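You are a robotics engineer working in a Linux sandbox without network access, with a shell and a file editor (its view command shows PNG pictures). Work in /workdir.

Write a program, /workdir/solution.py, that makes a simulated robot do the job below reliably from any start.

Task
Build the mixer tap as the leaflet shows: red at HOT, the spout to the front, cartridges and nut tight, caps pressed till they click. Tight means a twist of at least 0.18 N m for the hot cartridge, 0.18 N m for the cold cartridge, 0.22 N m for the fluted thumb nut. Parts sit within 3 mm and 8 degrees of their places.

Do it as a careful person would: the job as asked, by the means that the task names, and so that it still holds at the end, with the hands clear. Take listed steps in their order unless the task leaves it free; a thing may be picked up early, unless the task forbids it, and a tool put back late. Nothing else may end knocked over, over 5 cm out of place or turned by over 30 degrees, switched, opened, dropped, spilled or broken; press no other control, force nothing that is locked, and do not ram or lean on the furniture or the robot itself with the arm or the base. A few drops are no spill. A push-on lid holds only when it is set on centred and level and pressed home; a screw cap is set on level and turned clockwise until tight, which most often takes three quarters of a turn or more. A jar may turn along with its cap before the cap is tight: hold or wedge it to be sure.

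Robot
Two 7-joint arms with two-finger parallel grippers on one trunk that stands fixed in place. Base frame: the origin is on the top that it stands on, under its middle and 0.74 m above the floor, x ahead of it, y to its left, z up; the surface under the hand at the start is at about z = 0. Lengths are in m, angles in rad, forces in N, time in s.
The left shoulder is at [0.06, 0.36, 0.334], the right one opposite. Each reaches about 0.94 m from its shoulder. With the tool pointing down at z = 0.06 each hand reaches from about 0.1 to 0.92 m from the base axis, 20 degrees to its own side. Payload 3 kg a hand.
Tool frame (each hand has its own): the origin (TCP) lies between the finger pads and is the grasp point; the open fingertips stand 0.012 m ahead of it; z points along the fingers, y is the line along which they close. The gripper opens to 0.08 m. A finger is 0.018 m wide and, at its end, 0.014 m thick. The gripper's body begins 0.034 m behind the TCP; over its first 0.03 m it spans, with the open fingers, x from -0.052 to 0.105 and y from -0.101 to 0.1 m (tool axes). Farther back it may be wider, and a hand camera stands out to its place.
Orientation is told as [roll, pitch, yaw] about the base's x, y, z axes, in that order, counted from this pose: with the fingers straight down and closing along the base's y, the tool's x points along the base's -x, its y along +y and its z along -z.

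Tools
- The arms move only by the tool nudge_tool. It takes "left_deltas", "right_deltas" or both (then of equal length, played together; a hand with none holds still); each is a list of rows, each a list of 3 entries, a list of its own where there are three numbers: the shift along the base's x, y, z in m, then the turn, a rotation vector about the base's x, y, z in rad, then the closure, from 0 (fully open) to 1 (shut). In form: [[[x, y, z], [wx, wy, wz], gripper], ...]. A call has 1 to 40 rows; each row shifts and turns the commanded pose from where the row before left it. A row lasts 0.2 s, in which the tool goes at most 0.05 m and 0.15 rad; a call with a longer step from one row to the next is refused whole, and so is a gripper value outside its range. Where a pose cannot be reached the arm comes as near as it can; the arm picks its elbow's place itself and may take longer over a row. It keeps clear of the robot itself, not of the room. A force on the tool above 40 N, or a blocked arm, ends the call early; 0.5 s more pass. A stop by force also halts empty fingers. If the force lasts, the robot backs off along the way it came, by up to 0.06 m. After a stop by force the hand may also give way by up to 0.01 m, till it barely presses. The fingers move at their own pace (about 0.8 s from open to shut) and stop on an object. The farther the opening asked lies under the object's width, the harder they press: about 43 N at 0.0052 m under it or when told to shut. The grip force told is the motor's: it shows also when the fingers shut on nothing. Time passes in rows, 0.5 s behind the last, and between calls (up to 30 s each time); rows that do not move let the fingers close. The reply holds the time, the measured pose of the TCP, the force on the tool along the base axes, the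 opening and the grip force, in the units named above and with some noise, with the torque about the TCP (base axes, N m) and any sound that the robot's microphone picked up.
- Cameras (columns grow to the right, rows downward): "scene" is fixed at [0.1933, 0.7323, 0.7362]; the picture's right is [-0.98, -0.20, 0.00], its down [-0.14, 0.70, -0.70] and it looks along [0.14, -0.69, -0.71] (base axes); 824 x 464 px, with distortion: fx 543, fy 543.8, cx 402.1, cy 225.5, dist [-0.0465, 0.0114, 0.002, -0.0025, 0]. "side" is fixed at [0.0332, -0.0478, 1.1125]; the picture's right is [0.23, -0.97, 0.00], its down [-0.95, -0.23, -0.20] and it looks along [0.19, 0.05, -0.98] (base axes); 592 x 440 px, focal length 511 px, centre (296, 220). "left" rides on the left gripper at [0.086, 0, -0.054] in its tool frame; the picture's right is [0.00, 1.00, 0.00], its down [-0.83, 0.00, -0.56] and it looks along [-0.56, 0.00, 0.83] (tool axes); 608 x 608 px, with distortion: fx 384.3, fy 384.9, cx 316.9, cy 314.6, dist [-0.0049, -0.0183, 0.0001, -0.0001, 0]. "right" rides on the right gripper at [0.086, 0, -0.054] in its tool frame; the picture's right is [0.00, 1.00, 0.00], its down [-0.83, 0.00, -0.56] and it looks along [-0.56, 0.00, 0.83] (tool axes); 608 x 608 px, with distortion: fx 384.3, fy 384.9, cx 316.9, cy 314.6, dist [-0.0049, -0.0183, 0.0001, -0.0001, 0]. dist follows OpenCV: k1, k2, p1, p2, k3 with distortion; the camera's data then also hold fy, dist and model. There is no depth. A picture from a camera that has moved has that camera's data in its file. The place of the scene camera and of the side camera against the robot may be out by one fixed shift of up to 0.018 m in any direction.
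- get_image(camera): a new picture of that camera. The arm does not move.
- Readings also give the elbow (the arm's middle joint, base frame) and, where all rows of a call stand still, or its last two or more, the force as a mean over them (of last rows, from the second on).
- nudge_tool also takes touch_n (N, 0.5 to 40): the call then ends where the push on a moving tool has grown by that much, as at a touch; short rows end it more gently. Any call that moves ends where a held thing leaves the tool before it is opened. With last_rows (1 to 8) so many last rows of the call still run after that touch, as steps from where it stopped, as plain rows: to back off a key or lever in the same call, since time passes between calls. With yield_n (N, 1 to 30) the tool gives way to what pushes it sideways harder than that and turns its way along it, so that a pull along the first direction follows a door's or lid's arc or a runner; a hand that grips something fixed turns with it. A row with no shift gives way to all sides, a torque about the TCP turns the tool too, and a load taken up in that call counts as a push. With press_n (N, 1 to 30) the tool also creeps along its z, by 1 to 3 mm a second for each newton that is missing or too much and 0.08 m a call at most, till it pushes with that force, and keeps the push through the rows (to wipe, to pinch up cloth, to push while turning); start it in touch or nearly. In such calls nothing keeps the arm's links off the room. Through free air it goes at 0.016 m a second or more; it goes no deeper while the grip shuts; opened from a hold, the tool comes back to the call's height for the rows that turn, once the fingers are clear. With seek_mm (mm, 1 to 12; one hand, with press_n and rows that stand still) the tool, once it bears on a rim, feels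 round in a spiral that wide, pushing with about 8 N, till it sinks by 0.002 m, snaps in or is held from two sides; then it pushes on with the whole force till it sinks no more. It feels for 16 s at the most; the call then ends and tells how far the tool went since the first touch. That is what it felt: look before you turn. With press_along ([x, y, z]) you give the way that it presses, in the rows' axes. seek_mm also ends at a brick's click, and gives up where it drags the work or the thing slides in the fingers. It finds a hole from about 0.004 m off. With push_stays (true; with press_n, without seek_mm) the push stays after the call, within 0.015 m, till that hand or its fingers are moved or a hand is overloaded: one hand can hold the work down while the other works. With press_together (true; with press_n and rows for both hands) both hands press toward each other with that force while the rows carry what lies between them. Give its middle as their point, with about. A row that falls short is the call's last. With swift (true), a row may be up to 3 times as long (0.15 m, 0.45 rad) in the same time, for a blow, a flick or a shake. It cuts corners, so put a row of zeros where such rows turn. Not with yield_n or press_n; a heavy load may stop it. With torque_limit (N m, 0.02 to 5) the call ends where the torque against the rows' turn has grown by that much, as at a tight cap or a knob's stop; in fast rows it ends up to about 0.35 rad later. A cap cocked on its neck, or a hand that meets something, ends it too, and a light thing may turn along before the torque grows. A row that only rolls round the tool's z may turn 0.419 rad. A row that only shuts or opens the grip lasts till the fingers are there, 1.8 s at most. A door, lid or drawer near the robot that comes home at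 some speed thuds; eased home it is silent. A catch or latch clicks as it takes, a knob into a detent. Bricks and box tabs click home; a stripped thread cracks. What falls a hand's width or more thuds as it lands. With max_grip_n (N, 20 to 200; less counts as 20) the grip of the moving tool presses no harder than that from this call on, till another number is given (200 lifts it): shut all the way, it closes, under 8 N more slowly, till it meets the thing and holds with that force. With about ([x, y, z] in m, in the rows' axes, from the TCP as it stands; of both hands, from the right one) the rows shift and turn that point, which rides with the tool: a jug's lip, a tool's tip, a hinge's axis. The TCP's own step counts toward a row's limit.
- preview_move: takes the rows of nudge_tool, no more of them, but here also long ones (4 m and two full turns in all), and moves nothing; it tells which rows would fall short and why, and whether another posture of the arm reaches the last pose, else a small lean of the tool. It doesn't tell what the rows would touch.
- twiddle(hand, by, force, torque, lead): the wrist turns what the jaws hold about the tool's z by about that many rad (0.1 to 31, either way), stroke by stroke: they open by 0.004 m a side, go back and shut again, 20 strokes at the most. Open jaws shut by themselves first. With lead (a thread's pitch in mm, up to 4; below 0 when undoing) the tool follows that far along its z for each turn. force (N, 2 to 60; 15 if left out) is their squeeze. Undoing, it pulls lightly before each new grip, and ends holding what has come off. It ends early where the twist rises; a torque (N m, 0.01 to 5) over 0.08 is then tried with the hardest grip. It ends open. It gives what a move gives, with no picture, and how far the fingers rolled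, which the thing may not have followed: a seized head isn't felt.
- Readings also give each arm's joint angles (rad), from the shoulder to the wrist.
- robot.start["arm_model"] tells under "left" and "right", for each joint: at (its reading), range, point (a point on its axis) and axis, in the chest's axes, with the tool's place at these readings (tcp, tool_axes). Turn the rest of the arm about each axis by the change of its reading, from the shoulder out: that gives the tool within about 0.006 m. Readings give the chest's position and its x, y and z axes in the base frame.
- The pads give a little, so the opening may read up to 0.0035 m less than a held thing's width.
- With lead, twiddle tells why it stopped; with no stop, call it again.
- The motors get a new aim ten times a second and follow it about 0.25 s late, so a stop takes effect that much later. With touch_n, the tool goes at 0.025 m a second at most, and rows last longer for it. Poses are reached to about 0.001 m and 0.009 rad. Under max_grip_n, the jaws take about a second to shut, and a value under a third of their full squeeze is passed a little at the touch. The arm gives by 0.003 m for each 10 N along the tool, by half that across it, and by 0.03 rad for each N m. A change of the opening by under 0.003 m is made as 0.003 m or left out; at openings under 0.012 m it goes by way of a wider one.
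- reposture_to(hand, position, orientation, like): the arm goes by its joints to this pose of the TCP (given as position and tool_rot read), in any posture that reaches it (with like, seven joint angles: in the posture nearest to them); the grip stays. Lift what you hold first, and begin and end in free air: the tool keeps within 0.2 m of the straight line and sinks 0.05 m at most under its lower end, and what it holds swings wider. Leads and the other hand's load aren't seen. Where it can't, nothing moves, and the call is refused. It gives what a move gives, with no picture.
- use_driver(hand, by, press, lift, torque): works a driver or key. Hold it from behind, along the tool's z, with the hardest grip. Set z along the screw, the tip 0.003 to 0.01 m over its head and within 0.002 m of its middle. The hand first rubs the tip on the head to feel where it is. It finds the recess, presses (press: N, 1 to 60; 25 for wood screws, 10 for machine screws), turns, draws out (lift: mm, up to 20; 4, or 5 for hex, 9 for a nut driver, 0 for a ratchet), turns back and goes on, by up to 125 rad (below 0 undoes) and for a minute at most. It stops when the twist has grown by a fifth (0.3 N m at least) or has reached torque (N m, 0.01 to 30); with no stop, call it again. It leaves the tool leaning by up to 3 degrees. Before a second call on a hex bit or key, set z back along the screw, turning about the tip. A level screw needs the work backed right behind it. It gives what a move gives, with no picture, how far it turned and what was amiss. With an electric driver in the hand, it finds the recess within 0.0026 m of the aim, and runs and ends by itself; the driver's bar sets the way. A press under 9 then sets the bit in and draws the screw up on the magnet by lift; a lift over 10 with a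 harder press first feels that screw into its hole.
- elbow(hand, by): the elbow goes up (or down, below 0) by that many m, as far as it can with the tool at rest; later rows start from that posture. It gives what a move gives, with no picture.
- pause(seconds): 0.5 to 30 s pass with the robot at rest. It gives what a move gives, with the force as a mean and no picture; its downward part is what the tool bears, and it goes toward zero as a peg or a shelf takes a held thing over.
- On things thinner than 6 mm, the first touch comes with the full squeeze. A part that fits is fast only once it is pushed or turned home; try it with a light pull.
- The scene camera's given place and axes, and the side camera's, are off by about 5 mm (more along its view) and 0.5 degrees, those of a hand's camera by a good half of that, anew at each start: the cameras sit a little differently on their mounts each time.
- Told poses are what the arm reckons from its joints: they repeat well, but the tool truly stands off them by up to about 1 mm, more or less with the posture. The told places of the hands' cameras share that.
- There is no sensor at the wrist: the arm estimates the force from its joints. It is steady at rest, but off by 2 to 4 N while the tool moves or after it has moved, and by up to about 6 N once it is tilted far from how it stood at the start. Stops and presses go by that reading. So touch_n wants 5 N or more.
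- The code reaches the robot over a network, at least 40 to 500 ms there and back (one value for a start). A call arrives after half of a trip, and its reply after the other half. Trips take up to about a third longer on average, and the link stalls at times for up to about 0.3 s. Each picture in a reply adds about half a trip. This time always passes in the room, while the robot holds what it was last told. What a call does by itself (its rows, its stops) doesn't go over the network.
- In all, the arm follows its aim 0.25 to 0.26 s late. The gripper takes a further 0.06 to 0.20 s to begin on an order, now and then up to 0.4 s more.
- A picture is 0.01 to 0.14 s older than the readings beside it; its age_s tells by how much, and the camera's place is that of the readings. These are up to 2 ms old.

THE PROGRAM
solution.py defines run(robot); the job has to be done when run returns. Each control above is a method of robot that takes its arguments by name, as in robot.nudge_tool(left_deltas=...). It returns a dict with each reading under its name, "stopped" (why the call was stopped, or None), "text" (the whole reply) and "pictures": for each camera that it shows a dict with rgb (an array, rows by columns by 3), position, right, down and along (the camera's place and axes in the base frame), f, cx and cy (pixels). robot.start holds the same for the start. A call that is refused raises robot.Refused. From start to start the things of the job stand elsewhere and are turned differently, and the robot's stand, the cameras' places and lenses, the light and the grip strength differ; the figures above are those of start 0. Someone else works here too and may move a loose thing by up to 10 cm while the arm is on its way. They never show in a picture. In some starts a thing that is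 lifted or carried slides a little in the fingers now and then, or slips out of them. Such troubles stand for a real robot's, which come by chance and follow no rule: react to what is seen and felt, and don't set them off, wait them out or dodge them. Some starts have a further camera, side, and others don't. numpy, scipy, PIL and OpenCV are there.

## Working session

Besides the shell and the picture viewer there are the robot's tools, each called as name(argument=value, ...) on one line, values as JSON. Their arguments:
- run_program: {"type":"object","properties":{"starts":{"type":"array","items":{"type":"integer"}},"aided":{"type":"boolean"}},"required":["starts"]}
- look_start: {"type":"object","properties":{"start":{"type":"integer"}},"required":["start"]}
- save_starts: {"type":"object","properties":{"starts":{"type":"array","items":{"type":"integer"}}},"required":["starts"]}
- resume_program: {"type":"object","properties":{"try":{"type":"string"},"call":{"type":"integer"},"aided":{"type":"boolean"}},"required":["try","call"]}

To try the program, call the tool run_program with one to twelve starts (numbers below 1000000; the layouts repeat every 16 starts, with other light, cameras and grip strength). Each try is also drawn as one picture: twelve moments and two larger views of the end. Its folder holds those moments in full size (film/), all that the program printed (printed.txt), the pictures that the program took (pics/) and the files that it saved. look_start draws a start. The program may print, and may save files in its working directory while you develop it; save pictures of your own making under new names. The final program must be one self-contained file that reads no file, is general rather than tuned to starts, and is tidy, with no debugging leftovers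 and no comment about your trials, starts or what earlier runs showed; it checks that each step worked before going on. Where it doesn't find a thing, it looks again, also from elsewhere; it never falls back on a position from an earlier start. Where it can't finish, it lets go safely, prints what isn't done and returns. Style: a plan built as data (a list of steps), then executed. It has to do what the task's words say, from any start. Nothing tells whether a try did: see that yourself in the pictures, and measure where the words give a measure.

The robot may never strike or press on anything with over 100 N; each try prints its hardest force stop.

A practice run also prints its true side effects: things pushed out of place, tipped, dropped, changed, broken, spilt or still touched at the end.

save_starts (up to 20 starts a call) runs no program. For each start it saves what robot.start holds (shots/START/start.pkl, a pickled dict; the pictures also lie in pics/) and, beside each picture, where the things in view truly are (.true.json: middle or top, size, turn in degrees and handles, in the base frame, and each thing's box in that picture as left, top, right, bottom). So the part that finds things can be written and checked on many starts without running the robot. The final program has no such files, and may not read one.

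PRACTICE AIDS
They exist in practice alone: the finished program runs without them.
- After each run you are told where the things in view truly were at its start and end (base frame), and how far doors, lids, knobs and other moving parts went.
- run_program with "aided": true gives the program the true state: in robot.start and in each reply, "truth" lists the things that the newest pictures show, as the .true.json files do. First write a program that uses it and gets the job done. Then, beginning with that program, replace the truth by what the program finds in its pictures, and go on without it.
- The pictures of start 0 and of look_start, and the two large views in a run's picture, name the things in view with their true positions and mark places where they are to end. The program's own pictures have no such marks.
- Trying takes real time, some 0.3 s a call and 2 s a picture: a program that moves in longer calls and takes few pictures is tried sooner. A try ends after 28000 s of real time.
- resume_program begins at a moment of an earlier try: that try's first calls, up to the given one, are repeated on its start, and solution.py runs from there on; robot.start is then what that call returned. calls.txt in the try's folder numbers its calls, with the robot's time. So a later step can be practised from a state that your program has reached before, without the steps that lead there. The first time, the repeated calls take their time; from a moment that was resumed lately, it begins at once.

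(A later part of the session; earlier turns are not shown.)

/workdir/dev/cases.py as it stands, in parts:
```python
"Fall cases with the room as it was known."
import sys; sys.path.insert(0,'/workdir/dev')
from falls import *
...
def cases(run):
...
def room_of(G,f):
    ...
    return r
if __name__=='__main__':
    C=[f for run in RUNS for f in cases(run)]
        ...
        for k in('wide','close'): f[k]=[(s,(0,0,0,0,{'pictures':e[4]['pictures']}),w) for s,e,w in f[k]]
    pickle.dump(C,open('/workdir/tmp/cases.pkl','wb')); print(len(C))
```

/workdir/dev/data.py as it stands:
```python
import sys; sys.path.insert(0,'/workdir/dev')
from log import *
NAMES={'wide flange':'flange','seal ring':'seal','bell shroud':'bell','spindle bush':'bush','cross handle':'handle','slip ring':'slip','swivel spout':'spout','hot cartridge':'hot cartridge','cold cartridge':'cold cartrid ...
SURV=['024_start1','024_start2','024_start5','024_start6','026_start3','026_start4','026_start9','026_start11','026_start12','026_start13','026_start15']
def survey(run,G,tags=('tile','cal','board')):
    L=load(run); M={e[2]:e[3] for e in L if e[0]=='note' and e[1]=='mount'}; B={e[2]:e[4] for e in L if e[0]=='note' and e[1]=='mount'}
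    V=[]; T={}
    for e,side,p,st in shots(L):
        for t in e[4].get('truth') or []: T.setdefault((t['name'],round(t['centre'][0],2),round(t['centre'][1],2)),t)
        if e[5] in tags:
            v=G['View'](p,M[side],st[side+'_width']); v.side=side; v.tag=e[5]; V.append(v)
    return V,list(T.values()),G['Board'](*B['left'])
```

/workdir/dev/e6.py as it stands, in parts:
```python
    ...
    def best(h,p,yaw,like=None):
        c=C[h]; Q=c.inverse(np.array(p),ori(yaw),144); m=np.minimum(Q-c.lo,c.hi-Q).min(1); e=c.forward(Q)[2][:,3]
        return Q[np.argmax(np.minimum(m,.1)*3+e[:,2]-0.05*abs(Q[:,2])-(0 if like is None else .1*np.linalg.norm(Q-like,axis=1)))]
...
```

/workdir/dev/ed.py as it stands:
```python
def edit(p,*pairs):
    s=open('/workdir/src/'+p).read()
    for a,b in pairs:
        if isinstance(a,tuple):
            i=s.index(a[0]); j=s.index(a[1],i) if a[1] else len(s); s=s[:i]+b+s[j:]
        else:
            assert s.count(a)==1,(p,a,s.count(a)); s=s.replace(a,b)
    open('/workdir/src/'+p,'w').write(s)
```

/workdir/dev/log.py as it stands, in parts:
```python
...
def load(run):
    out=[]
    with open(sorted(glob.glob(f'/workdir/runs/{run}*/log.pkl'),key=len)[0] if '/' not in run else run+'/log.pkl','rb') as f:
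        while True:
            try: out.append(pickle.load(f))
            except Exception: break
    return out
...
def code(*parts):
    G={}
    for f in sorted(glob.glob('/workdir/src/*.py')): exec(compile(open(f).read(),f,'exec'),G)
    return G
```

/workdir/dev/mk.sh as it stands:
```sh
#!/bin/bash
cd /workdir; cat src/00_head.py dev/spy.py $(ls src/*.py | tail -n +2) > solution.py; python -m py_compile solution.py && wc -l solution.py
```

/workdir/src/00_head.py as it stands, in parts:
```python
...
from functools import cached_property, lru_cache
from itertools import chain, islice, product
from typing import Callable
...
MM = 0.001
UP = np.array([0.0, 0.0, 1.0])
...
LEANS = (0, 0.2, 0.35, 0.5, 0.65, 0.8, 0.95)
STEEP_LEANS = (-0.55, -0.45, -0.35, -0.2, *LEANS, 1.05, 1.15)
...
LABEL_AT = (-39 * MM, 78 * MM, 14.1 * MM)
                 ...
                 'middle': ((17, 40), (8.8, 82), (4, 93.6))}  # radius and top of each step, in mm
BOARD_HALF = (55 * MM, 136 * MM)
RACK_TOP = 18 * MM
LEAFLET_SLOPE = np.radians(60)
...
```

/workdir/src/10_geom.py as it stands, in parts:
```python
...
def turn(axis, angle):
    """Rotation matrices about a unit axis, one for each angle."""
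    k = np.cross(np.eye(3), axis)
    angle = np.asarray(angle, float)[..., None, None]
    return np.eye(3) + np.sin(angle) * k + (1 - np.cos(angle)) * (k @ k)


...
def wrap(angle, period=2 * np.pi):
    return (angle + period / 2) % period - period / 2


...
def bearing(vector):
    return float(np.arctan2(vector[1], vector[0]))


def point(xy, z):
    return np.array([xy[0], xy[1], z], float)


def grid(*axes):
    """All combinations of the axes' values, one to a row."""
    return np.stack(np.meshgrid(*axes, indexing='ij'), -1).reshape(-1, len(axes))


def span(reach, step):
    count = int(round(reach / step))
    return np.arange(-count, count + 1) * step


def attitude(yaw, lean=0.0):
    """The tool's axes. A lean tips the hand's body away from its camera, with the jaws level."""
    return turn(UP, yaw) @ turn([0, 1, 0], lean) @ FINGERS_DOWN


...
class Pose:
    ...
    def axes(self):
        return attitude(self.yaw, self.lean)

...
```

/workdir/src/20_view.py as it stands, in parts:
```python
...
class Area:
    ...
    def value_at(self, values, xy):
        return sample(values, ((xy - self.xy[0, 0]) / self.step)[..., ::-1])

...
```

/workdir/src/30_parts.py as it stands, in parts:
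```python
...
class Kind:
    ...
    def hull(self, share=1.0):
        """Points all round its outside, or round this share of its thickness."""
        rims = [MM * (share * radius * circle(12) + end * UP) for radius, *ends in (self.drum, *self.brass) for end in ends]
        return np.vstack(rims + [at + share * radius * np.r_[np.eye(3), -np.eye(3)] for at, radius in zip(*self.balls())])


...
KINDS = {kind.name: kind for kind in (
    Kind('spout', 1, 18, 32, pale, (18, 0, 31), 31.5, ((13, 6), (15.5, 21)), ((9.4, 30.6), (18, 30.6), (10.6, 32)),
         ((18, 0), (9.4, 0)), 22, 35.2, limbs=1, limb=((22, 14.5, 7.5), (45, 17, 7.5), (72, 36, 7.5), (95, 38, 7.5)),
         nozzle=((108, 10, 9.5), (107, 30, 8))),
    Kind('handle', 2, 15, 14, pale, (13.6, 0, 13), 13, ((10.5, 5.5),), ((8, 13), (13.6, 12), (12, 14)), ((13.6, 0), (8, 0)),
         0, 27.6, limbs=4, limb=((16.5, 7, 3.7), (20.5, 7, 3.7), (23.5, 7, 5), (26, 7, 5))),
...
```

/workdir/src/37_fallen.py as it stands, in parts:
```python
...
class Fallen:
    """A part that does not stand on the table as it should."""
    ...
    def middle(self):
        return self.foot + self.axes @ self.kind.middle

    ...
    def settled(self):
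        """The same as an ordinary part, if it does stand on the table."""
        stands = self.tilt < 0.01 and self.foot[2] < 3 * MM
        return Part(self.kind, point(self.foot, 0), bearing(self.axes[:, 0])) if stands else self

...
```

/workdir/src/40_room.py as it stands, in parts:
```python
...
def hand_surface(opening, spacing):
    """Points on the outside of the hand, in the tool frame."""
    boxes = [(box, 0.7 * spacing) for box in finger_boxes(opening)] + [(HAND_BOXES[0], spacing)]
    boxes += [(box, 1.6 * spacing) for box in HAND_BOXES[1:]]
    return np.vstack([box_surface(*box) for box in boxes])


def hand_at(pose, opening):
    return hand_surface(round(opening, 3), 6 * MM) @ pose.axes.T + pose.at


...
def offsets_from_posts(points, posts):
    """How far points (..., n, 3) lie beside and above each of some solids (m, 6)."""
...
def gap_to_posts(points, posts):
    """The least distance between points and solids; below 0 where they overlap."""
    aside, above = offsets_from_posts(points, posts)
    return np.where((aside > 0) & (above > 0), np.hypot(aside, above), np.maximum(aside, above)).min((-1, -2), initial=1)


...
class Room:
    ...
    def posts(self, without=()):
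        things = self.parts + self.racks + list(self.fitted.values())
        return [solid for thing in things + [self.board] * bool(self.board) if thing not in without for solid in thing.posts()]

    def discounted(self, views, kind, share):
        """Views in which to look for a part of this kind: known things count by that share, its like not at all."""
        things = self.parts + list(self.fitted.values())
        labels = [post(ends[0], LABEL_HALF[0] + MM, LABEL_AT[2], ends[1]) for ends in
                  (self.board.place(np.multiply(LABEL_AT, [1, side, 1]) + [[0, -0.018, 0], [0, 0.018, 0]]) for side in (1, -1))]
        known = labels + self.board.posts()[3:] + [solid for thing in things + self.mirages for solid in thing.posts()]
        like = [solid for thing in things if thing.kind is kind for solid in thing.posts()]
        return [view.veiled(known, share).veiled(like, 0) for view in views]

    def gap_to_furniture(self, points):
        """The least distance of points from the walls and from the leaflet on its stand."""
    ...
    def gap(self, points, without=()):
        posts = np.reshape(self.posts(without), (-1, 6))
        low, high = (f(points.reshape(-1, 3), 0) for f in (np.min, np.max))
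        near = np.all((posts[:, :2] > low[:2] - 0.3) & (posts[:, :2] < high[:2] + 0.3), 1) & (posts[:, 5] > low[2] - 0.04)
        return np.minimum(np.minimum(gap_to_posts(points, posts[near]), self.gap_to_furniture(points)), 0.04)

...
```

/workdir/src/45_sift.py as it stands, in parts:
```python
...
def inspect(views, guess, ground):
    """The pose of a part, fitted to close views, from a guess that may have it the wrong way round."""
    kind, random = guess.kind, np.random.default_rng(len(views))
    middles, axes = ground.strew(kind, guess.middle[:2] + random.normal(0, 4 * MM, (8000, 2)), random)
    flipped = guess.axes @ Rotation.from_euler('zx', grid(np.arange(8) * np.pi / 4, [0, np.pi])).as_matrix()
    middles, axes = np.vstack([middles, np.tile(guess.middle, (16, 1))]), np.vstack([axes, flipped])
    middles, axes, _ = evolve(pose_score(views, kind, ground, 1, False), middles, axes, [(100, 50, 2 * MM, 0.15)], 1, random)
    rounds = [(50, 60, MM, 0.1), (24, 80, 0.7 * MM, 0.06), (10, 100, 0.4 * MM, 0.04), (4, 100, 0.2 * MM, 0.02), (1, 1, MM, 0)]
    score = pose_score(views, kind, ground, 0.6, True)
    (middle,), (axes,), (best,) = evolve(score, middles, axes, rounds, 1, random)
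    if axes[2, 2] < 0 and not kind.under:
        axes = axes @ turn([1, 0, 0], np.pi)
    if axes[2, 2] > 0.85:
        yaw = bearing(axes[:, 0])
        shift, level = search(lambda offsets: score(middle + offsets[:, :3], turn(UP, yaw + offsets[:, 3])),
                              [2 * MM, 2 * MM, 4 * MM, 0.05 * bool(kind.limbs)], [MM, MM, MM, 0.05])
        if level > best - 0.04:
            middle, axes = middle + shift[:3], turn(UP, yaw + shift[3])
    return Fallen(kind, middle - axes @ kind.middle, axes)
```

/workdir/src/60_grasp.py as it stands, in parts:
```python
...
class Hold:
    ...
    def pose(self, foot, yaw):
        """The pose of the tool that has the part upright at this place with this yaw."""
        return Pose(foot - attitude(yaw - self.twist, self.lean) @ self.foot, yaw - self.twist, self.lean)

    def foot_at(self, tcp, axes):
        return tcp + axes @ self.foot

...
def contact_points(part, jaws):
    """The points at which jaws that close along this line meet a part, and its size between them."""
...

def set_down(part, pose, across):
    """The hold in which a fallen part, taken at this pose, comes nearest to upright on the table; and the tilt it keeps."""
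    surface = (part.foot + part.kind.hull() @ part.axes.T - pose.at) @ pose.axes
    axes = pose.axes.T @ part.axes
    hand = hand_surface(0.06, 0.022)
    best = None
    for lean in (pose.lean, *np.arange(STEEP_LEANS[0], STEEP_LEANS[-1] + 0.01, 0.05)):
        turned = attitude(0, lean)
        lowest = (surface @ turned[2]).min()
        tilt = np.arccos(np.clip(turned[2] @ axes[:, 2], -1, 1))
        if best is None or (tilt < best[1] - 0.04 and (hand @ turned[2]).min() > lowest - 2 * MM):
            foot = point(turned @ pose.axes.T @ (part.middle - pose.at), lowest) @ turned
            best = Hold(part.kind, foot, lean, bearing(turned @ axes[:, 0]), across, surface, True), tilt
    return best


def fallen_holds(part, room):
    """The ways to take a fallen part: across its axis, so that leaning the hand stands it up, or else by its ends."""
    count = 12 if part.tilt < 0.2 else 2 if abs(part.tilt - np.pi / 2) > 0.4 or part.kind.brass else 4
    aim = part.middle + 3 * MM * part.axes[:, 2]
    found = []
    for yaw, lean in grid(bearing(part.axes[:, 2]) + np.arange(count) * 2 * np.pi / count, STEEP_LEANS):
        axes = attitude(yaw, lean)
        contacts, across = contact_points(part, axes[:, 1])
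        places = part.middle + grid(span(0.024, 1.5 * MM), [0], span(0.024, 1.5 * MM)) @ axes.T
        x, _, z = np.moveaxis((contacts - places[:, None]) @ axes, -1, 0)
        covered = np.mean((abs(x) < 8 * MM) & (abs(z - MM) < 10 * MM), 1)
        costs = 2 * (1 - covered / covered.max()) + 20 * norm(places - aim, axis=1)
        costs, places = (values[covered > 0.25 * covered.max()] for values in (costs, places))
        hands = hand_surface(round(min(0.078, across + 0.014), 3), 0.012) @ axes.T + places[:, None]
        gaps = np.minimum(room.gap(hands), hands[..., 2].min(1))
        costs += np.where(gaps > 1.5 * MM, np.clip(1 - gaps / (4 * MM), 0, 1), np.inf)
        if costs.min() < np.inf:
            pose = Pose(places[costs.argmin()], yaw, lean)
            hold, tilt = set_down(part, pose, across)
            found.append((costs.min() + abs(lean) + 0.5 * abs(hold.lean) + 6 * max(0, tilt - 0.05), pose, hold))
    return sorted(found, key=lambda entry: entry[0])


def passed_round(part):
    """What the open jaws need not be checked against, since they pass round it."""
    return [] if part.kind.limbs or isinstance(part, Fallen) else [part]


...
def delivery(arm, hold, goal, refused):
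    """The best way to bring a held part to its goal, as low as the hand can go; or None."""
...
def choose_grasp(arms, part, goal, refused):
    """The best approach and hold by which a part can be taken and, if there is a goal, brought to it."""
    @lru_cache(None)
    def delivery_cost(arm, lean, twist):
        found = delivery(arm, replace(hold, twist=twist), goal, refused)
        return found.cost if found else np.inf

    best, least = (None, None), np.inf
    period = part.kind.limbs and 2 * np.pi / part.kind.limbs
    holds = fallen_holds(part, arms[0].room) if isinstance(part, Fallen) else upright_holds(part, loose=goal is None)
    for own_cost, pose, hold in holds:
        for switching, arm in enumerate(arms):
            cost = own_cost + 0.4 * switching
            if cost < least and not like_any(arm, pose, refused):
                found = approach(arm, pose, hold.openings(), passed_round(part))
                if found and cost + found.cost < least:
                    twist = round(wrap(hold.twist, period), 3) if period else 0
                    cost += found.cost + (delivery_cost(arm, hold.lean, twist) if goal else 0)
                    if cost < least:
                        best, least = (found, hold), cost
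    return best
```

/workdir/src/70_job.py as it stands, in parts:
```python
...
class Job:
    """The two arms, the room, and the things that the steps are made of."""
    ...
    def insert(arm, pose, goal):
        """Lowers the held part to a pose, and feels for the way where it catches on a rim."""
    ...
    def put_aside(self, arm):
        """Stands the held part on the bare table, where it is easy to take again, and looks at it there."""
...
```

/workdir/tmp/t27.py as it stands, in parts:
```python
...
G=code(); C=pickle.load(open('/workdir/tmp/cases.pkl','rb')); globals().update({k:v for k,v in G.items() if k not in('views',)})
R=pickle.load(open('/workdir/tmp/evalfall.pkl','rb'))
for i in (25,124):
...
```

```bash
cd /workdir; python - <<'E'
import sys; sys.path.insert(0,'dev')
from ed import edit
edit('00_head.py',('''BOARD_HALF =''','''BOARD_STRIPS = ((-38, -123.5, -38, 123.5, 11, 14), (44, -123.5, 44, 123.5, 11, 14), (3, -89.5, 3, 89.5, 45, 14),
                (-38, -123.5, 44, -123.5, 11, 14), (-38, 123.5, 44, 123.5, 11, 14), (0, -84, 0, 84, 30, 24),
                (-18, 0, -18, 102, 12, 24), (18, 0, 18, 102, 12, 24))  # two ends, radius and top, in mm
BOARD_HALF ='''))
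edit('40_room.py',('''known = labels + self.board.posts()[3:] + [solid for thing in things + self.mirages for solid in thing.posts()]''',
'''chrome = [solid for solid in self.board.posts() if solid[5] > LABEL_AT[2]]
        known = labels + chrome + [solid for thing in things + self.mirages for solid in thing.posts()]'''))
edit('45_sift.py',('''        if level > best - 0.04:
''','''        nothing_to_lean_on = not ground.area.value_at(ground.heights, (middle + kind.hull(1.3) @ axes.T)[:, :2]).any()
        if level > best - (0.2 if nothing_to_lean_on else 0.04):
'''))
E
export OMP_NUM_THREADS=1; time python dev/evalfall.py flange,seal,bell,bush,handle,spout,cap,nut,slip,cartridge hard
```

```text
 26  3 bell           z -8 t 90 | [0.81>0.00/0.83 e 0.7 dt -3] 0.48>0.00/0.55 0.46>0.00/0.39
 32  4 bell           z  0 t  0 | [1.16>0.00/1.15 e 3.5 dt  0] 0.53>0.00/0.56 0.45>0.00/0.61
 68  7 bell           z 27 t 26 | 0.57>0.00/0.60 0.55>0.00/0.36 0.50>0.00/0.47 MISS
 73  7 bell           z -8 t 90 | [0.73>0.00/0.86 e 2.1 dt  3] 0.52>0.00/0.48 0.46>0.00/0.49
 80  8 bell           z  0 t  0 | [1.14>0.00/1.14 e 3.6 dt  0] 0.68>0.00/0.81 0.67>0.00/0.68
108 10 bell           z 24 t  0 | 0.47>0.00/0.45 0.47>0.00/0.50 0.45>0.00/0.44 MISS
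110 10 bell           z -7 t 90 | [0.66>0.00/0.91 e 2.7 dt  0] 0.60>0.00/0.62
124 14 bell           z -5 t 90 | [0.57>0.00/0.62 e 3.8 dt 82 BAD] 0.38>0.00/0.00
  0  1 bush           z  0 t  0 | [1.36>0.00/1.36 e 1.0 dt  0] 0.66>0.00/0.68 0.63>0.00/0.35
 25  3 bush           z -3 t 90 | [1.04>0.00/1.08 e 0.6 dt -1] 0.65>0.00/0.54 0.61>0.00/0.43
 37  4 bush           z 10 t 88 | [1.16>0.00/1.18 e 0.8 dt  1] 0.65>0.00/0.64 0.64>0.00/0.58
 40  4 bush           z 21 t 90 | [0.72>0.00/0.72 e 1.0 dt -3] 0.65>0.00/0.61 0.54>0.00/0.55
 52  6 bush           z  0 t  0 | [1.35>0.00/1.35 e 0.9 dt  0] 0.74>0.00/0.79 0.54>0.00/0.54
 72  7 bush           z  0 t  0 | [1.35>0.00/1.35 e 0.5 dt  0] 0.66>0.00/0.65 0.66>0.00/0.68
 83  8 bush           z -3 t 90 | [1.19>0.00/1.22 e 0.5 dt -0] 0.67>0.00/0.63 0.65>0.00/0.65
 84  8 bush           z -2 t 90 | [0.99>0.00/1.14 e 0.7 dt -2] 0.65>0.00/0.50 0.47>0.00/0.56
104 10 bush           z  0 t180 | [1.30>0.00/1.30 e 0.8 dt  0] 0.60>0.00/0.56 0.54>0.00/0.50
106 10 bush           z -3 t 90 | [1.08>0.00/1.11 e 1.1 dt -1] 0.67>0.00/0.55 0.66>0.00/0.67
112 14 bush           z  0 t  0 | [1.34>0.00/1.35 e 1.9 dt  0] 0.64>0.00/0.63 0.63>0.00/0.61
113 14 bush           z  0 t 90 | [1.17>0.00/1.14 e 0.6 dt -5] 0.60>0.00/0.66 0.58>0.00/0.46
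 24  3 red cap        z  0 t  0 | [1.28>0.00/1.28 e 1.2 dt  0] 0.56>0.00/0.65 0.50>0.00/0.50
 41  4 red cap        z -3 t 90 | [1.11>0.00/1.08 e 1.7 dt  1] 0.45>0.00/0.39 0.42>0.00/0.45
 76  7 red cap        z  0 t  0 | [1.25>0.00/1.25 e 0.8 dt  0] 0.58>0.00/0.57 0.43>0.00/0.39
 94  8 red cap        z -3 t 90 | [1.16>0.00/1.17 e 0.7 dt -2] 0.49>0.00/0.52 0.44>0.00/0.53
116 14 red cap        z  0 t  0 | [1.27>0.00/1.27 e 1.1 dt  0] 0.51>0.00/0.46 0.51>0.00/0.43
 18  3 hot cartridge  z-12 t111 | [0.86>0.00/0.88 e 2.8 dt  2] 0.52>0.00/0.64
 29  3 cold cartridge z 16 t  0 | [0.63>0.00/0.98 e 1.0 dt  0] 0.45>0.00/0.49 0.45>0.00/0.48
 42  4 hot cartridge  z 45 t  0 | [0.72>0.00/0.78 e 1.4 dt  0] 0.34>0.00/0.31
 45  4 cold cartridge z-12 t108 | [0.76>0.00/0.80 e 2.7 dt -3] 0.33>0.00/0.30
 56  6 cold cartridge z -6 t 90 | [0.96>0.00/1.04 e 2.0 dt -1] 0.28>0.00/0.35
 75  7 cold cartridge z 45 t  0 | [0.67>0.00/0.70 e 1.1 dt  0] 0.38>0.00/0.40 0.36>0.00/0.33
 91  8 hot cartridge  z 16 t  0 | [1.02>0.00/1.03 e 2.3 dt  0] 0.41>0.00/0.42
 93  8 cold cartridge z -8 t 93 | [0.89>0.00/0.90 e 1.2 dt  1]
 96 10 cold cartridge z -6 t 90 | [0.96>0.00/0.97 e 3.0 dt  0] 0.45>0.00/0.45
103 10 hot cartridge  z -8 t 93 | [0.90>0.00/0.93 e 3.5 dt  2] 0.46>0.00/0.30
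 19  3 flange         z -2 t 16 | [1.15>0.00/1.14 e 0.7 dt  3] 0.42>0.00/0.38 0.36>0.00/0.37
 28  3 flange         z  0 t  0 | [1.20>0.00/1.18 e 0.6 dt  0] 0.50>0.00/0.49
 88  8 flange         z  0 t  0 | [1.18>0.00/1.20 e 0.4 dt  0] 0.48>0.00/0.30
  2  1 handle         z-11 t 26 | [1.08>0.00/1.07 e 0.6 dt  3] 0.43>0.00/0.49
 69  7 handle         z 14 t  0 | [0.98>0.00/1.02 e 0.6 dt  0] 0.58>0.00/0.52 0.55>0.00/0.56
105 10 handle         z 50 t  0 | [0.55>0.00/0.55 e 0.9 dt  0] 0.54>0.00/0.49 0.53>0.00/0.46
 44  4 slip ring      z  0 t  0 | [1.37>0.00/1.37 e 0.8 dt  0] 0.72>0.00/0.54 0.64>0.00/0.61
 55  6 slip ring      z -3 t146 | [1.30>0.00/1.31 e 0.2 dt -0] 0.41>0.00/0.41 0.40>0.00/0.41
 70  7 slip ring      z -3 t 29 | [0.86>0.00/0.86 e 1.0 dt  1] 0.78>0.00/0.73 0.55>0.00/0.53
 81  8 slip ring      z 12 t158 | [1.20>0.00/1.21 e 0.5 dt  1] 0.74>0.00/0.67 0.71>0.00/0.74
 98 10 slip ring      z 16 t  0 | [1.38>0.00/1.38 e 1.2 dt  0] 0.54>0.00/0.54 0.53>0.00/0.55
122 14 slip ring      z 13 t 27 | [1.34>0.00/1.35 e 2.5 dt -5] 0.47>0.00/0.45 0.43>0.00/0.43
 36  4 seal           z  0 t  0 | [0.90>0.00/0.80 e 3.7 dt  0] 0.71>0.00/0.66 0.67>0.00/0.69
 54  6 seal           z -4 t 34 | [0.73>0.00/0.71 e 1.7 dt  1] 0.67>0.00/0.67 0.63>0.00/0.36
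 65  7 seal           z 14 t 17 | [1.02>0.00/1.02 e 2.8 dt  1] 0.73>0.00/0.69 0.61>0.00/0.63
 77  8 seal           z 21 t  8 | [1.19>0.00/1.19 e 1.2 dt  1] 0.55>0.00/0.58 0.51>0.00/0.61
 92  8 seal           z  0 t  0 | [0.89>0.00/0.85 e 2.5 dt  0] 0.65>0.00/0.69 0.52>0.00/0.55
100 10 seal           z -5 t 52 | [0.69>0.00/0.81 e 2.4 dt -4] 0.65>0.00/0.66 0.58>0.00/0.57
114 14 seal           z 46 t  0 | [0.88>0.00/0.87 e 0.8 dt  0] 0.59>0.00/0.50 0.54>0.00/0.47
 20  3 spout          z -8 t 90 | [0.90>0.00/0.99 e 7.6 dt  3] 0.58>0.00/0.61
 43  4 spout          z -1 t 13 | [0.98>0.00/0.99 e 9.5 dt  1]
 49  6 spout          z -8 t 90 | [0.95>0.00/1.00 e 8.8 dt  5] 0.57>0.00/0.57
 82  8 spout          z-13 t 99 | [0.85>0.00/0.95 e 8.9 dt -0] 0.51>0.00/0.54
109 10 spout          z 46 t 13 | [0.59>0.00/0.60 e 7.9 dt 13 BAD] 0.55>0.00/0.58
119 14 spout          z -3 t 79 | [0.77>0.00/0.78 e 8.4 dt -0]
real	4m56.934s
user	9m35.624s
sys	0m8.620s
```

```bash
cd /workdir; cat > dev/planfall.py <<'E'
import sys,time; sys.path.insert(0,'/workdir/dev')
from cases import *
from multiprocessing import Pool
G=code(); G['note']=G['tag']=lambda *a:None; globals().update(G)
C=pickle.load(open('/workdir/tmp/cases.pkl','rb')); R=pickle.load(open('/workdir/tmp/evalfall.pkl','rb'))
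class F:
    class Refused(Exception): pass
def job_of(f):
    r=F(); r.start=load(f['run'])[0][1]; job=Job(r); room=room_of(G,f); job.room=room
    for a in job.arms: a.room=room; a.board=room.board
    return job
def one(i):
    f=C[i]; best=R[i][1]
    if best is None: return None
    job=job_of(f); part=Fallen(KINDS[f['kind']],*map(np.float64,best[:2])).settled()
    if isinstance(part,Part): return None
    job.room.parts.append(part); t0=time.time()
    holds=fallen_holds(part,job.room); t1=time.time()
    way,hold=choose_grasp(job.arms,part,None,[])
    local=(part.middle-point(job.room.board.xy,0))@turn(UP,job.room.board.yaw)
    s=f"{i:3d} {f['kind']:14} t{np.degrees(part.tilt):4.0f} board{(local*1e3).round()} holds {len(holds)} {t1-t0:.0f}s "
    if not way: return s+'**NONE'
    _,tilt=set_down(part,way.pose,hold.across)
    s+=f"{way.arm.side} lean {way.pose.lean:.2f}>{hold.lean:.2f} tilt left {np.degrees(tilt):.0f} across {hold.across*1e3:.0f} open {way.opening*1e3:.0f} cost {way.cost:.1f} {time.time()-t1:.0f}s"
    job.room.parts.remove(part); arm=way.arm; arm.hold=hold; arm.pose=way.pose; got=[]
    job.deliver=lambda arm,goal: got.append((goal,delivery(arm,hold,goal,[]))); arm.leave=lambda:None; job.search_round=lambda *a,**k:None
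    t1=time.time()
    try: job.put_aside(arm); g,d=got[0]; s+=f" | aside {g.spot(arm).round(2)} up {hold.foot_at(d.pose.at,d.pose.axes)[2]*1e3:.1f} cost {d.cost:.1f} {time.time()-t1:.0f}s"
    except Trouble as e: s+=f' **{e} {time.time()-t1:.0f}s'
    return s
if __name__=='__main__':
    I=[int(x) for x in sys.argv[1].split(',')] if len(sys.argv)>1 else list(R)
    with Pool(2) as P:
        for s in P.imap(one,I):
            if s: print(s,flush=True)
E
export OMP_NUM_THREADS=1; time timeout 570 python dev/planfall.py
```

```text
 26 bell           t  87 board[  27. -166.   20.] holds 47 57s left lean -0.20>1.15 tilt left 10 across 40 open 60 cost 0.7 51s | aside [ 0.45 -0.17] up 0.0 cost 0.7 0s
 73 bell           t  93 board[ 147. -184.   20.] holds 15 44s left lean -0.20>1.15 tilt left 16 across 40 open 60 cost 0.1 50s | aside [0.51 0.39] up 0.0 cost 0.0 1s
110 bell           t  90 board[-87. 212.  19.] holds 48 58s right lean 0.00>1.15 tilt left 24 across 40 open 60 cost 0.3 61s | aside [0.21 0.12] up 0.0 cost 0.2 1s
124 bell           t 172 board[-63. 233.  21.] holds 16 17s left lean 1.15>-0.55 tilt left 90 across 40 open 60 cost 0.2 16s | aside [0.48 0.29] up 0.0 cost 0.0 1s
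 25 bush           t  89 board[-59. -44.   8.] holds 0 21s **NONE
 37 bush           t  89 board[ 54. -76.  21.] holds 18 22s right lean -0.20>1.00 tilt left 20 across 15 open 23 cost 1.2 23s | aside [ 0.42 -0.36] up 3.5 cost 0.2 1s
 40 bush           t  87 board[-17.  99.  31.] holds 14 24s left lean 0.00>0.00 tilt left 87 across 13 open 33 cost 0.3 23s | aside [0.42 0.42] up 0.0 cost 0.0 1s
 83 bush           t  90 board[ 17. 161.   8.] holds 16 22s left lean -0.20>1.00 tilt left 21 across 15 open 35 cost 0.7 22s | aside [0.36 0.39] up 3.5 cost 0.4 1s
 84 bush           t  88 board[178.  -5.   6.] holds 0 22s **NONE
106 bush           t  89 board[ -32. -145.    7.] holds 9 24s left lean -0.35>1.05 tilt left 8 across 15 open 23 cost 1.0 24s | aside [0.45 0.36] up 1.8 cost 0.1 5s
113 bush           t  85 board[ 44. 158.   8.] holds 33 22s right lean -0.20>0.95 tilt left 20 across 15 open 23 cost 0.9 20s | aside [0.39 0.23] up 3.5 cost 0.7 0s
 41 red cap        t  91 board[129. 201.  11.] holds 41 31s right lean -0.35>0.75 tilt left 28 across 22 open 30 cost 1.5 35s | aside [ 0.42 -0.36] up 3.5 cost 0.2 1s
 94 red cap        t  88 board[ 95. 242.  11.] holds 37 29s left lean 0.00>-0.50 tilt left 59 across 22 open 42 cost 0.3 30s | aside [0.42 0.45] up 1.8 cost 0.3 1s
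 18 hot cartridge  t 113 board[-33. 256.  12.] holds 23 11s left lean 1.05>-0.55 tilt left 21 across 26 open 46 cost 0.1 10s | aside [0.27 0.58] up 1.8 cost 0.2 1s
 29 cold cartridge t   0 board[-229. -198.   41.] holds 152 51s left lean 0.50>0.50 tilt left 0 across 26 open 46 cost 0.7 56s | aside [ 0.27 -0.2 ] up 0.0 cost 0.1 1s
 42 hot cartridge  t   0 board[ 1. 78. 71.] holds 137 60s right lean 0.80>0.80 tilt left 0 across 26 open 46 cost 0.1 68s | aside [0.18 0.03] up 0.0 cost 0.0 1s
 45 cold cartridge t 105 board[ -14. -157.   15.] holds 20 9s right lean -0.20>1.00 tilt left 37 across 26 open 34 cost 0.7 11s | aside [ 0.42 -0.36] up 1.8 cost 0.2 1s
 56 cold cartridge t  89 board[ 83. -38.  13.] holds 5 11s right lean -0.20>1.10 tilt left 15 across 26 open 34 cost 1.1 10s | aside [ 0.6  -0.62] up 1.8 cost 0.7 0s
real	9m30.014s
user	0m0.477s
sys	0m0.178s
```

```bash
cd /workdir; python - <<'E'
import sys; sys.path.insert(0,'dev')
from ed import edit
edit('60_grasp.py',
(('def fallen_holds','def passed_round'),'''def fallen_grasp(part, room, yaw, lean):
    """The best place for the jaws on a fallen part at one attitude: its cost, the pose and the size between the jaws."""
    axes = attitude(yaw, lean)
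    contacts, across = contact_points(part, axes[:, 1])
    hand = hand_surface(round(min(0.078, across + 0.008), 3), 0.012) @ axes.T
    places = part.middle + grid(span(0.024, 1.5 * MM), [0], span(0.024, 1.5 * MM)) @ axes.T
    x, _, z = np.moveaxis((contacts - places[:, None]) @ axes, -1, 0)
    covered = np.mean((abs(x) < 8 * MM) & (abs(z - MM) < 10 * MM), 1)
    costs = 2 * (1 - covered / covered.max()) + 20 * norm(places - part.middle - 3 * MM * part.axes[:, 2], axis=1)
    possible = (covered > 0.25 * covered.max()) & (places[:, 2] + hand[:, 2].min() > 1.2 * MM)
    order = np.flatnonzero(possible)[np.argsort(costs[possible])]
    for some in np.split(order, range(12, len(order), 12)) if len(order) else ():
        gaps = room.gap(hand + places[some, None])
        if gaps.max() > MM:
            costs = costs[some] + np.where(gaps > MM, np.clip(1 - gaps / (4 * MM), 0, 1), np.inf)
            return costs.min(), Pose(places[some[costs.argmin()]], yaw, lean), across
    return None


def fallen_holds(part, room):
    """The ways to take a fallen part: across its axis, so that leaning the hand stands it up, or else by its ends."""
    count = 12 if part.tilt < 0.2 else 2 if abs(part.tilt - np.pi / 2) > 0.4 or part.kind.brass else 4
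    attitudes = grid(bearing(part.axes[:, 2]) + np.arange(count) * 2 * np.pi / count, STEEP_LEANS)
    found = []
    for cost, pose, across in filter(None, (fallen_grasp(part, room, *some) for some in attitudes)):
        hold, tilt = set_down(part, pose, across)
        found.append((cost + 0.5 * abs(pose.lean) + 0.3 * abs(hold.lean) + 8 * max(0, tilt - 0.05), pose, hold))
    return sorted(found, key=lambda entry: entry[0])


'''))
edit('40_room.py',
('''        near = np.all((posts[:, :2] > low[:2] - 0.3) & (posts[:, :2] < high[:2] + 0.3), 1) & (posts[:, 5] > low[2] - 0.04)
''','''        beside = np.maximum(np.minimum(posts[:, :2], posts[:, 2:4]) - high[:2], low[:2] - np.maximum(posts[:, :2], posts[:, 2:4]))
        near = (beside.max(1) - posts[:, 4] < 0.04) & (posts[:, 5] > low[2] - 0.04)
'''))
E
export OMP_NUM_THREADS=1; time timeout 570 python dev/planfall.py 25,84,26,110,37,40,41,94,45,56,93,96,103,19,2,69,55,70,81,98,122,54,65,77,100,20,43,49,82,119
```

```text
 25 bush           t  89 board[-59. -44.   8.] holds 0 2s **NONE
 84 bush           t  88 board[178.  -5.   6.] holds 0 1s **NONE
 26 bell           t  87 board[  27. -166.   20.] holds 47 4s left lean -0.20>1.15 tilt left 10 across 40 open 48 cost 1.3 4s | aside [ 0.45 -0.17] up 0.0 cost 0.5 0s
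110 bell           t  90 board[-87. 212.  19.] holds 49 2s right lean -0.20>1.15 tilt left 13 across 40 open 48 cost 1.0 2s | aside [0.21 0.12] up 0.0 cost 0.2 0s
 37 bush           t  89 board[ 54. -76.  21.] holds 18 5s right lean 0.00>1.00 tilt left 32 across 15 open 23 cost 1.2 5s | aside [ 0.42 -0.36] up 1.8 cost 0.2 0s
 40 bush           t  87 board[-17.  99.  31.] holds 15 9s right lean 0.20>0.20 tilt left 87 across 13 open 21 cost 1.2 10s | aside [0.18 0.03] up 0.0 cost 0.4 1s
 41 red cap        t  91 board[129. 201.  11.] holds 17 3s right lean 1.05>-0.25 tilt left 17 across 22 open 30 cost 2.1 3s | aside [ 0.42 -0.36] up 3.5 cost 0.2 1s
 94 red cap        t  88 board[ 95. 242.  11.] holds 26 2s left lean 0.20>1.00 tilt left 42 across 22 open 42 cost 1.2 2s | aside [0.42 0.45] up 1.8 cost 0.3 0s
 45 cold cartridge t 105 board[ -14. -157.   15.] holds 21 1s right lean -0.20>1.05 tilt left 34 across 26 open 34 cost 1.2 1s | aside [ 0.42 -0.36] up 1.8 cost 0.1 0s
 56 cold cartridge t  89 board[ 83. -38.  13.] holds 8 2s right lean -0.35>1.10 tilt left 6 across 26 open 34 cost 1.3 2s | aside [ 0.6  -0.62] up 3.5 cost 0.8 0s
 93 cold cartridge t  94 board[-137. -109.   12.] holds 20 1s right lean -0.55>1.05 tilt left 3 across 26 open 34 cost 1.1 1s | aside [0.21 0.15] up 1.8 cost 1.0 0s
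 96 cold cartridge t  90 board[ -69. -105.   12.] holds 0 2s **NONE
103 hot cartridge  t  95 board[ 26. 178.  13.] holds 23 1s left lean -0.55>1.05 tilt left 3 across 26 open 34 cost 1.1 1s | aside [0.45 0.36] up 1.8 cost 0.1 0s
 19 flange         t  19 board[-146. -105.   12.] holds 18 0s left lean 0.35>-0.05 tilt left 4 across 51 open 71 cost 0.5 1s | aside [ 0.24 -0.11] up 3.5 cost 0.2 0s
  2 handle         t  29 board[  -5. -153.   13.] holds 15 2s left lean 0.00>-0.45 tilt left 3 across 62 open 70 cost 0.9 2s | aside [ 0.3  -0.23] up 3.5 cost 0.3 1s
 69 handle         t   0 board[  25. -127.   20.] holds 35 22s left lean -0.20>-0.20 tilt left 0 across 62 open 78 cost 0.5 23s | aside [0.48 0.39] up 0.0 cost 0.1 1s
 55 slip ring      t  34 board[-49. 137.  12.] holds 6 1s right lean 0.20>-0.05 tilt left 20 across 34 open 42 cost 1.5 2s | aside [ 0.12 -0.05] up 3.5 cost 1.0 1s
 70 slip ring      t  30 board[-66.  52.  10.] holds 9 1s left lean 0.00>-0.25 tilt left 15 across 34 open 54 cost 0.5 1s | aside [0.48 0.39] up 3.5 cost 0.2 1s
 81 slip ring      t  21 board[41. 49. 23.] holds 16 2s left lean 0.20>-0.20 tilt left 2 across 34 open 42 cost 1.4 3s | aside [0.36 0.42] up 3.5 cost 0.2 1s
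 98 slip ring      t   0 board[-114. -276.   19.] holds 0 10s **NONE
122 slip ring      t  22 board[ -84. -258.   24.] holds 16 2s right lean 0.65>1.00 tilt left 2 across 34 open 42 cost 4.0 2s | aside [ 0.3  -0.55] up 3.5 cost 0.2 1s
 54 seal           t  35 board[-105.   81.    9.] holds 0 1s **NONE
 65 seal           t  18 board[-30. 324.  20.] holds 0 2s **NONE
 77 seal           t   9 board[-199. -126.   26.] holds 92 8s right lean 0.00>0.00 tilt left 9 across 30 open 38 cost 1.0 11s | aside [ 0.27 -0.12] up 5.3 cost 0.8 1s
100 seal           t  48 board[-103. -214.   11.] holds 18 0s right lean 0.65>-0.20 tilt left 1 across 30 open 50 cost 0.1 0s | aside [ 0.36 -0.45] up 3.5 cost 0.2 1s
 20 spout          t  93 board[-120.  135.   19.] holds 44 7s right lean 0.00>1.15 tilt left 27 across 36 open 44 cost 1.1 8s | aside [0.21 0.16] up 0.0 cost 0.2 0s
 43 spout          t  14 board[-28. -31.  39.] holds 12 8s right lean -0.20>0.00 tilt left 2 across 36 open 44 cost 1.2 8s | aside [ 0.18 -0.06] up 0.0 cost 0.3 1s
 49 spout          t  95 board[-83.  23.  19.] holds 28 11s left lean 0.00>1.15 tilt left 29 across 36 open 44 cost 1.2 11s | aside [ 0.21 -0.14] up 0.0 cost 0.8 0s
 82 spout          t  99 board[ -38. -171.   21.] holds 40 10s left lean -0.20>1.15 tilt left 21 across 36 open 44 cost 1.7 10s | aside [ 0.27 -0.09] up 0.0 cost 0.3 0s
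119 spout          t  79 board[-86.  26.  21.] holds 19 11s right lean 0.00>0.00 tilt left 79 across 37 open 57 cost 0.1 11s | aside [ 0.21 -0.01] up 0.0 cost 0.0 1s
real	2m29.146s
user	4m43.585s
sys	0m1.525s
```

```bash
cd /workdir; export OMP_NUM_THREADS=1; python dev/visfall.py 25,84,96,98,54,65 c; cat > tmp/t20.py <<'E'
import sys; sys.path.insert(0,'/workdir/dev')
from planfall import *
for i in (25,84,96,98,54,65):
    f=C[i]; job=job_of(f); part=Fallen(KINDS[f['kind']],*map(np.float64,R[i][1][:2])); room=job.room
    print(i,f['kind'],part.middle,'axis bearing vs board',np.degrees(wrap(bearing(part.axes[:,2])-room.board.yaw)).round(),'furn',room.gap_to_furniture(part.middle[None]).round(3))
    for t in room.parts+room.racks:
        g=offsets_from_posts(part.middle[None],t.posts())[0].min()
        if g<0.07: print('   ',getattr(getattr(t,'kind',None),'name',type(t).__name__),round(g,3),np.array(t.posts())[0])
E
python tmp/t20.py
```

```text
25 bush [0.31  0.026 0.008] axis bearing vs board 121.0 furn 0.261
    nut 0.056 [ 0.245 -0.009  0.245 -0.009  0.017  0.021]
84 bush [0.547 0.115 0.006] axis bearing vs board 152.0 furn 0.01
    flange 0.056 [0.473 0.081 0.473 0.081 0.026 0.01 ]
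96 cold cartridge [ 0.3   -0.135  0.012] axis bearing vs board 68.0 furn 0.226
    nut 0.015 [ 0.269 -0.135  0.269 -0.135  0.017  0.021]
98 slip ring [ 0.256 -0.306  0.019] axis bearing vs board -0.0 furn 0.282
    seal 0.034 [ 0.244 -0.258  0.244 -0.258  0.015  0.029]
    Rack -0.008 [ 0.246 -0.38   0.262 -0.245  0.009  0.018]
54 seal [ 0.264 -0.149  0.009] axis bearing vs board -53.0 furn 0.295
    flange -0.003 [ 0.244 -0.137  0.244 -0.137  0.026  0.01 ]
    Blob 0.018 [ 0.243 -0.234  0.243 -0.234  0.07   0.001]
65 seal [0.34  0.294 0.02 ] axis bearing vs board -36.0 furn 0.233
    hot cartridge 0.021 [0.321 0.264 0.321 0.264 0.015 0.063]
    Blob 0.059 [0.41  0.291 0.41  0.291 0.011 0.012]
    Rack -0.006 [0.323 0.194 0.35  0.327 0.009 0.018]
```

View /workdir/tmp/a.png

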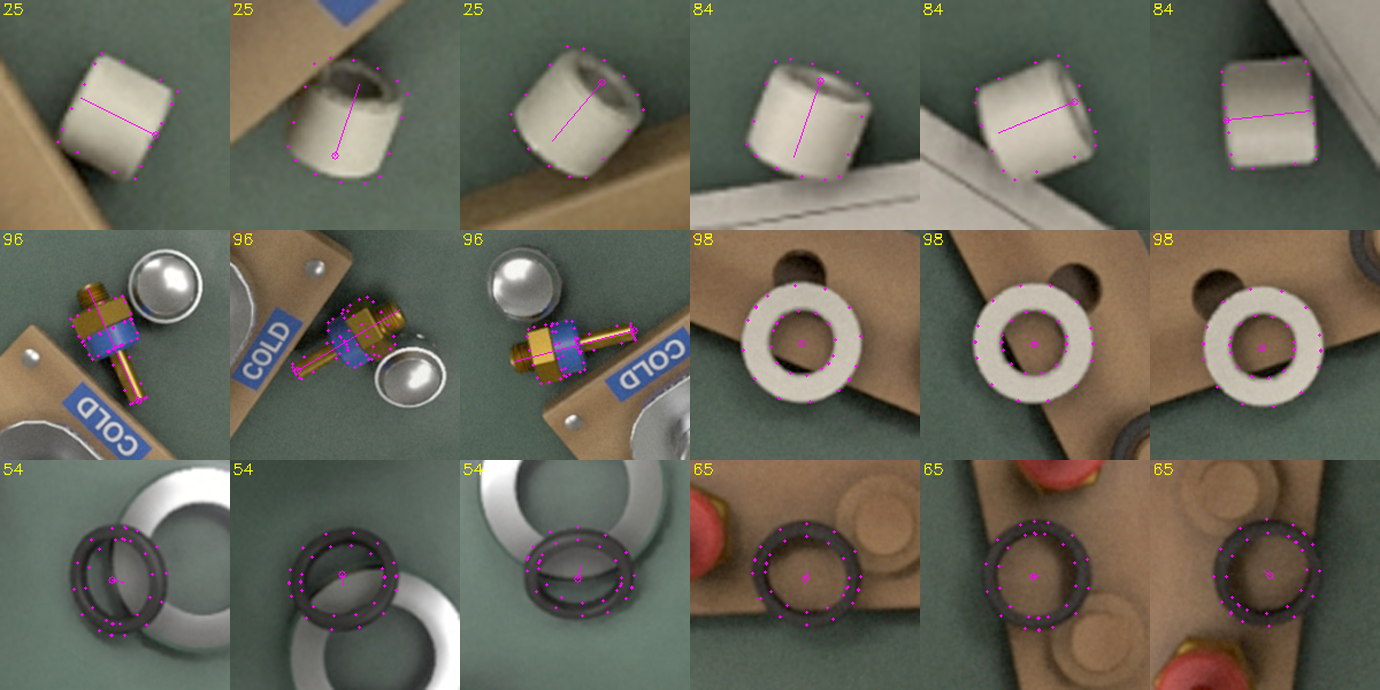

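```bash
cd /workdir; python - <<'E'
import sys; sys.path.insert(0,'dev')
from ed import edit
edit('00_head.py',('RACK_TOP = 18 * MM','RACK_TOP = 16 * MM'))
edit('60_grasp.py',
(('def fallen_holds','def passed_round'),'''def fallen_holds(part, room):
    """The ways to take a fallen part, the best first: across its axis, so that leaning the hand stands it up; or anyhow."""
    across_axis = 4 if part.tilt < 0.2 else 12
    for extra, turns in ((0, range(0, 24, across_axis)), (5, [turn for turn in range(24) if turn % across_axis])):
        attitudes = grid(bearing(part.axes[:, 2]) + np.array(turns) * np.pi / 12, LEANS if extra else STEEP_LEANS)
        found = []
        for cost, pose, across in filter(None, (fallen_grasp(part, room, *some) for some in attitudes)):
            hold, tilt = set_down(part, pose, across)
            found.append((extra + cost + 0.5 * abs(pose.lean) + 0.3 * abs(hold.lean) + min(5, 8 * max(0, tilt - 0.05)), pose, hold))
        yield from sorted(found, key=lambda entry: entry[0])


'''),
('''    for own_cost, pose, hold in holds:
''','''    for own_cost, pose, hold in takewhile(lambda entry: entry[0] < least, holds):
'''))
edit('00_head.py',('islice, product','islice, product, takewhile'))
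E
sed -i 's/holds=fallen_holds(part,job.room)/holds=[]/' dev/planfall.py
export OMP_NUM_THREADS=1; time timeout 570 python dev/planfall.py 25,84,96,98,54,65,40,94,119,55,70,69
```

```text
 25 bush           t  89 board[-59. -44.   8.] holds 0 0s left lean 0.00>1.00 tilt left 64 across 18 open 38 cost 0.2 7s | aside [ 0.3 -0.2] up 0.0 cost 0.4 0s
 84 bush           t  88 board[178.  -5.   6.] holds 0 0s right lean 0.80>-0.50 tilt left 20 across 18 open 26 cost 1.6 2s | aside [0.21 0.15] up 1.8 cost 1.6 0s
 96 cold cartridge t  90 board[ -69. -105.   12.] holds 0 0s left lean 0.00>-0.50 tilt left 76 across 54 open 74 cost 0.0 14s | aside [ 0.12 -0.06] up 0.0 cost 0.3 0s
 98 slip ring      t   0 board[-114. -276.   19.] holds 0 0s **NONE
 54 seal           t  35 board[-105.   81.    9.] holds 0 0s right lean 0.65>-0.05 tilt left 11 across 29 open 49 cost 1.0 9s | aside [ 0.12 -0.05] up 0.0 cost 0.8 1s
 65 seal           t  18 board[-30. 324.  20.] holds 0 0s right lean 0.00>0.15 tilt left 15 across 29 open 49 cost 0.5 14s | aside [0.21 0.15] up 0.0 cost 0.0 3s
 40 bush           t  87 board[-17.  99.  31.] holds 0 0s right lean 0.00>-0.45 tilt left 69 across 19 open 27 cost 1.1 29s | aside [0.18 0.03] up 1.8 cost 1.3 0s
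 94 red cap        t  88 board[ 95. 242.  11.] holds 0 0s left lean 0.00>-0.45 tilt left 62 across 22 open 42 cost 0.3 0s | aside [0.42 0.45] up 1.8 cost 0.4 1s
119 spout          t  79 board[-86.  26.  21.] holds 0 0s right lean 0.00>0.00 tilt left 79 across 37 open 57 cost 0.1 34s | aside [ 0.21 -0.01] up 0.0 cost 0.0 1s
 55 slip ring      t  34 board[-49. 137.  12.] holds 0 0s right lean 0.20>-0.10 tilt left 17 across 34 open 42 cost 1.4 1s | aside [ 0.12 -0.05] up 3.5 cost 1.0 1s
 70 slip ring      t  30 board[-66.  52.  10.] holds 0 0s left lean 0.00>-0.25 tilt left 15 across 34 open 54 cost 0.5 1s | aside [0.48 0.39] up 3.5 cost 0.2 1s
 69 handle         t   0 board[  25. -127.   20.] holds 0 0s left lean -0.20>-0.20 tilt left 0 across 62 open 78 cost 0.5 13s | aside [0.48 0.39] up 0.0 cost 0.1 1s
real	1m17.433s
user	2m28.088s
sys	0m2.216s
```

```bash
cd /workdir; python - <<'E'
import sys; sys.path.insert(0,'dev')
from ed import edit
edit('60_grasp.py',
(('def fallen_holds','def passed_round'),'''def fallen_holds(part, room):
    """The ways to take a fallen part, the best first: across its axis, so that leaning the hand stands it up; or anyhow."""
    steps = np.arange(24)
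    across_axis = steps % (4 if part.tilt < 0.2 else 12) == 0
    yaws = bearing(part.axes[:, 2]) + steps * np.pi / 12
    for righting, attitudes in ((True, grid(yaws[across_axis], STEEP_LEANS)), (False, grid(yaws[~across_axis], LEANS))):
        found = []
        for cost, pose, across in filter(None, (fallen_grasp(part, room, *some) for some in attitudes)):
            hold, tilt = set_down(part, pose, across, righting)
            cost += 0.5 * abs(pose.lean) + 0.3 * abs(hold.lean) + 8 * np.clip(tilt - 0.05, 0, 1)
            found.append((cost + (not righting) * (4 + 50 * across), pose, hold))
        yield from sorted(found, key=lambda entry: entry[0])


'''),
('def set_down(part, pose, across):','def set_down(part, pose, across, righting):'),
('''    for lean in (pose.lean, *np.arange(STEEP_LEANS[0], STEEP_LEANS[-1] + 0.01, 0.05)):
''','''    for lean in [pose.lean] + righting * list(np.arange(STEEP_LEANS[0], STEEP_LEANS[-1] + 0.01, 0.05)):
'''))
E
sed -i 's/set_down(part,way.pose,hold.across)/set_down(part,way.pose,hold.across,hold.lean!=way.pose.lean)/' dev/planfall.py
cat > tmp/t20.py <<'E'
import sys; sys.path.insert(0,'/workdir/dev')
from planfall import *
for i in (98,):
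    f=C[i]; job=job_of(f); part=Fallen(KINDS[f['kind']],*map(np.float64,R[i][1][:2])); room=job.room; room.parts.append(part)
    print(part.foot,part.axes,part.posts())
    for yaw in np.arange(6)*np.pi/6:
        print(fallen_grasp(part,room,yaw,0))
        pose=Pose(point(part.foot,0.030),yaw); h=hand_at(pose,0.042)
        print([(type(t).__name__,round(float(gap_to_posts(h,t.posts()))*1e3,1)) for t in room.parts+room.racks if gap_to_posts(h,t.posts())<0.006])
E
python tmp/t20.py
```

```text
[ 0.256 -0.306  0.016] [[-0.315 -0.949  0.   ]
 [ 0.949 -0.315  0.   ]
 [ 0.     0.     1.   ]] [[np.float64(0.2557287812232971), np.float64(-0.306038881778717), np.float64(0.2557287812232971), np.float64(-0.306038881778717), np.float64(0.017), np.float64(0.021001323089003564)]]
(np.float64(2.3368012621050736), Pose(at=array([ 0.263, -0.306,  0.029]), yaw=np.float64(0.0), lean=0), np.float64(0.03394089701812075))
[('Blob', -1.7), ('Fallen', 4.1), ('Rack', 1.5)]
(np.float64(2.004262954872095), Pose(at=array([ 0.251, -0.309,  0.029]), yaw=np.float64(0.5235987755982988), lean=0), np.float64(0.03394089701812075))
[('Blob', -1.6), ('Fallen', 4.1), ('Rack', 1.5)]
(np.float64(1.6496692277491092), Pose(at=array([ 0.256, -0.306,  0.029]), yaw=np.float64(1.0471975511965976), lean=0), np.float64(0.03394089701812081))
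[('Fallen', 4.1), ('Rack', 2.0)]
(np.float64(1.6496692277491092), Pose(at=array([ 0.256, -0.306,  0.029]), yaw=np.float64(1.5707963267948966), lean=0), np.float64(0.03394089701812081))
[('Fallen', 4.1), ('Rack', 2.0)]
(np.float64(1.6496692277491092), Pose(at=array([ 0.256, -0.306,  0.029]), yaw=np.float64(2.0943951023931953), lean=0), np.float64(0.033940897018120746))
[('Fallen', 4.1), ('Rack', 2.0)]
(np.float64(1.6496692277491092), Pose(at=array([ 0.256, -0.306,  0.029]), yaw=np.float64(2.6179938779914944), lean=0), np.float64(0.033940897018120794))
[('Fallen', 4.1), ('Rack', 2.0)]
```

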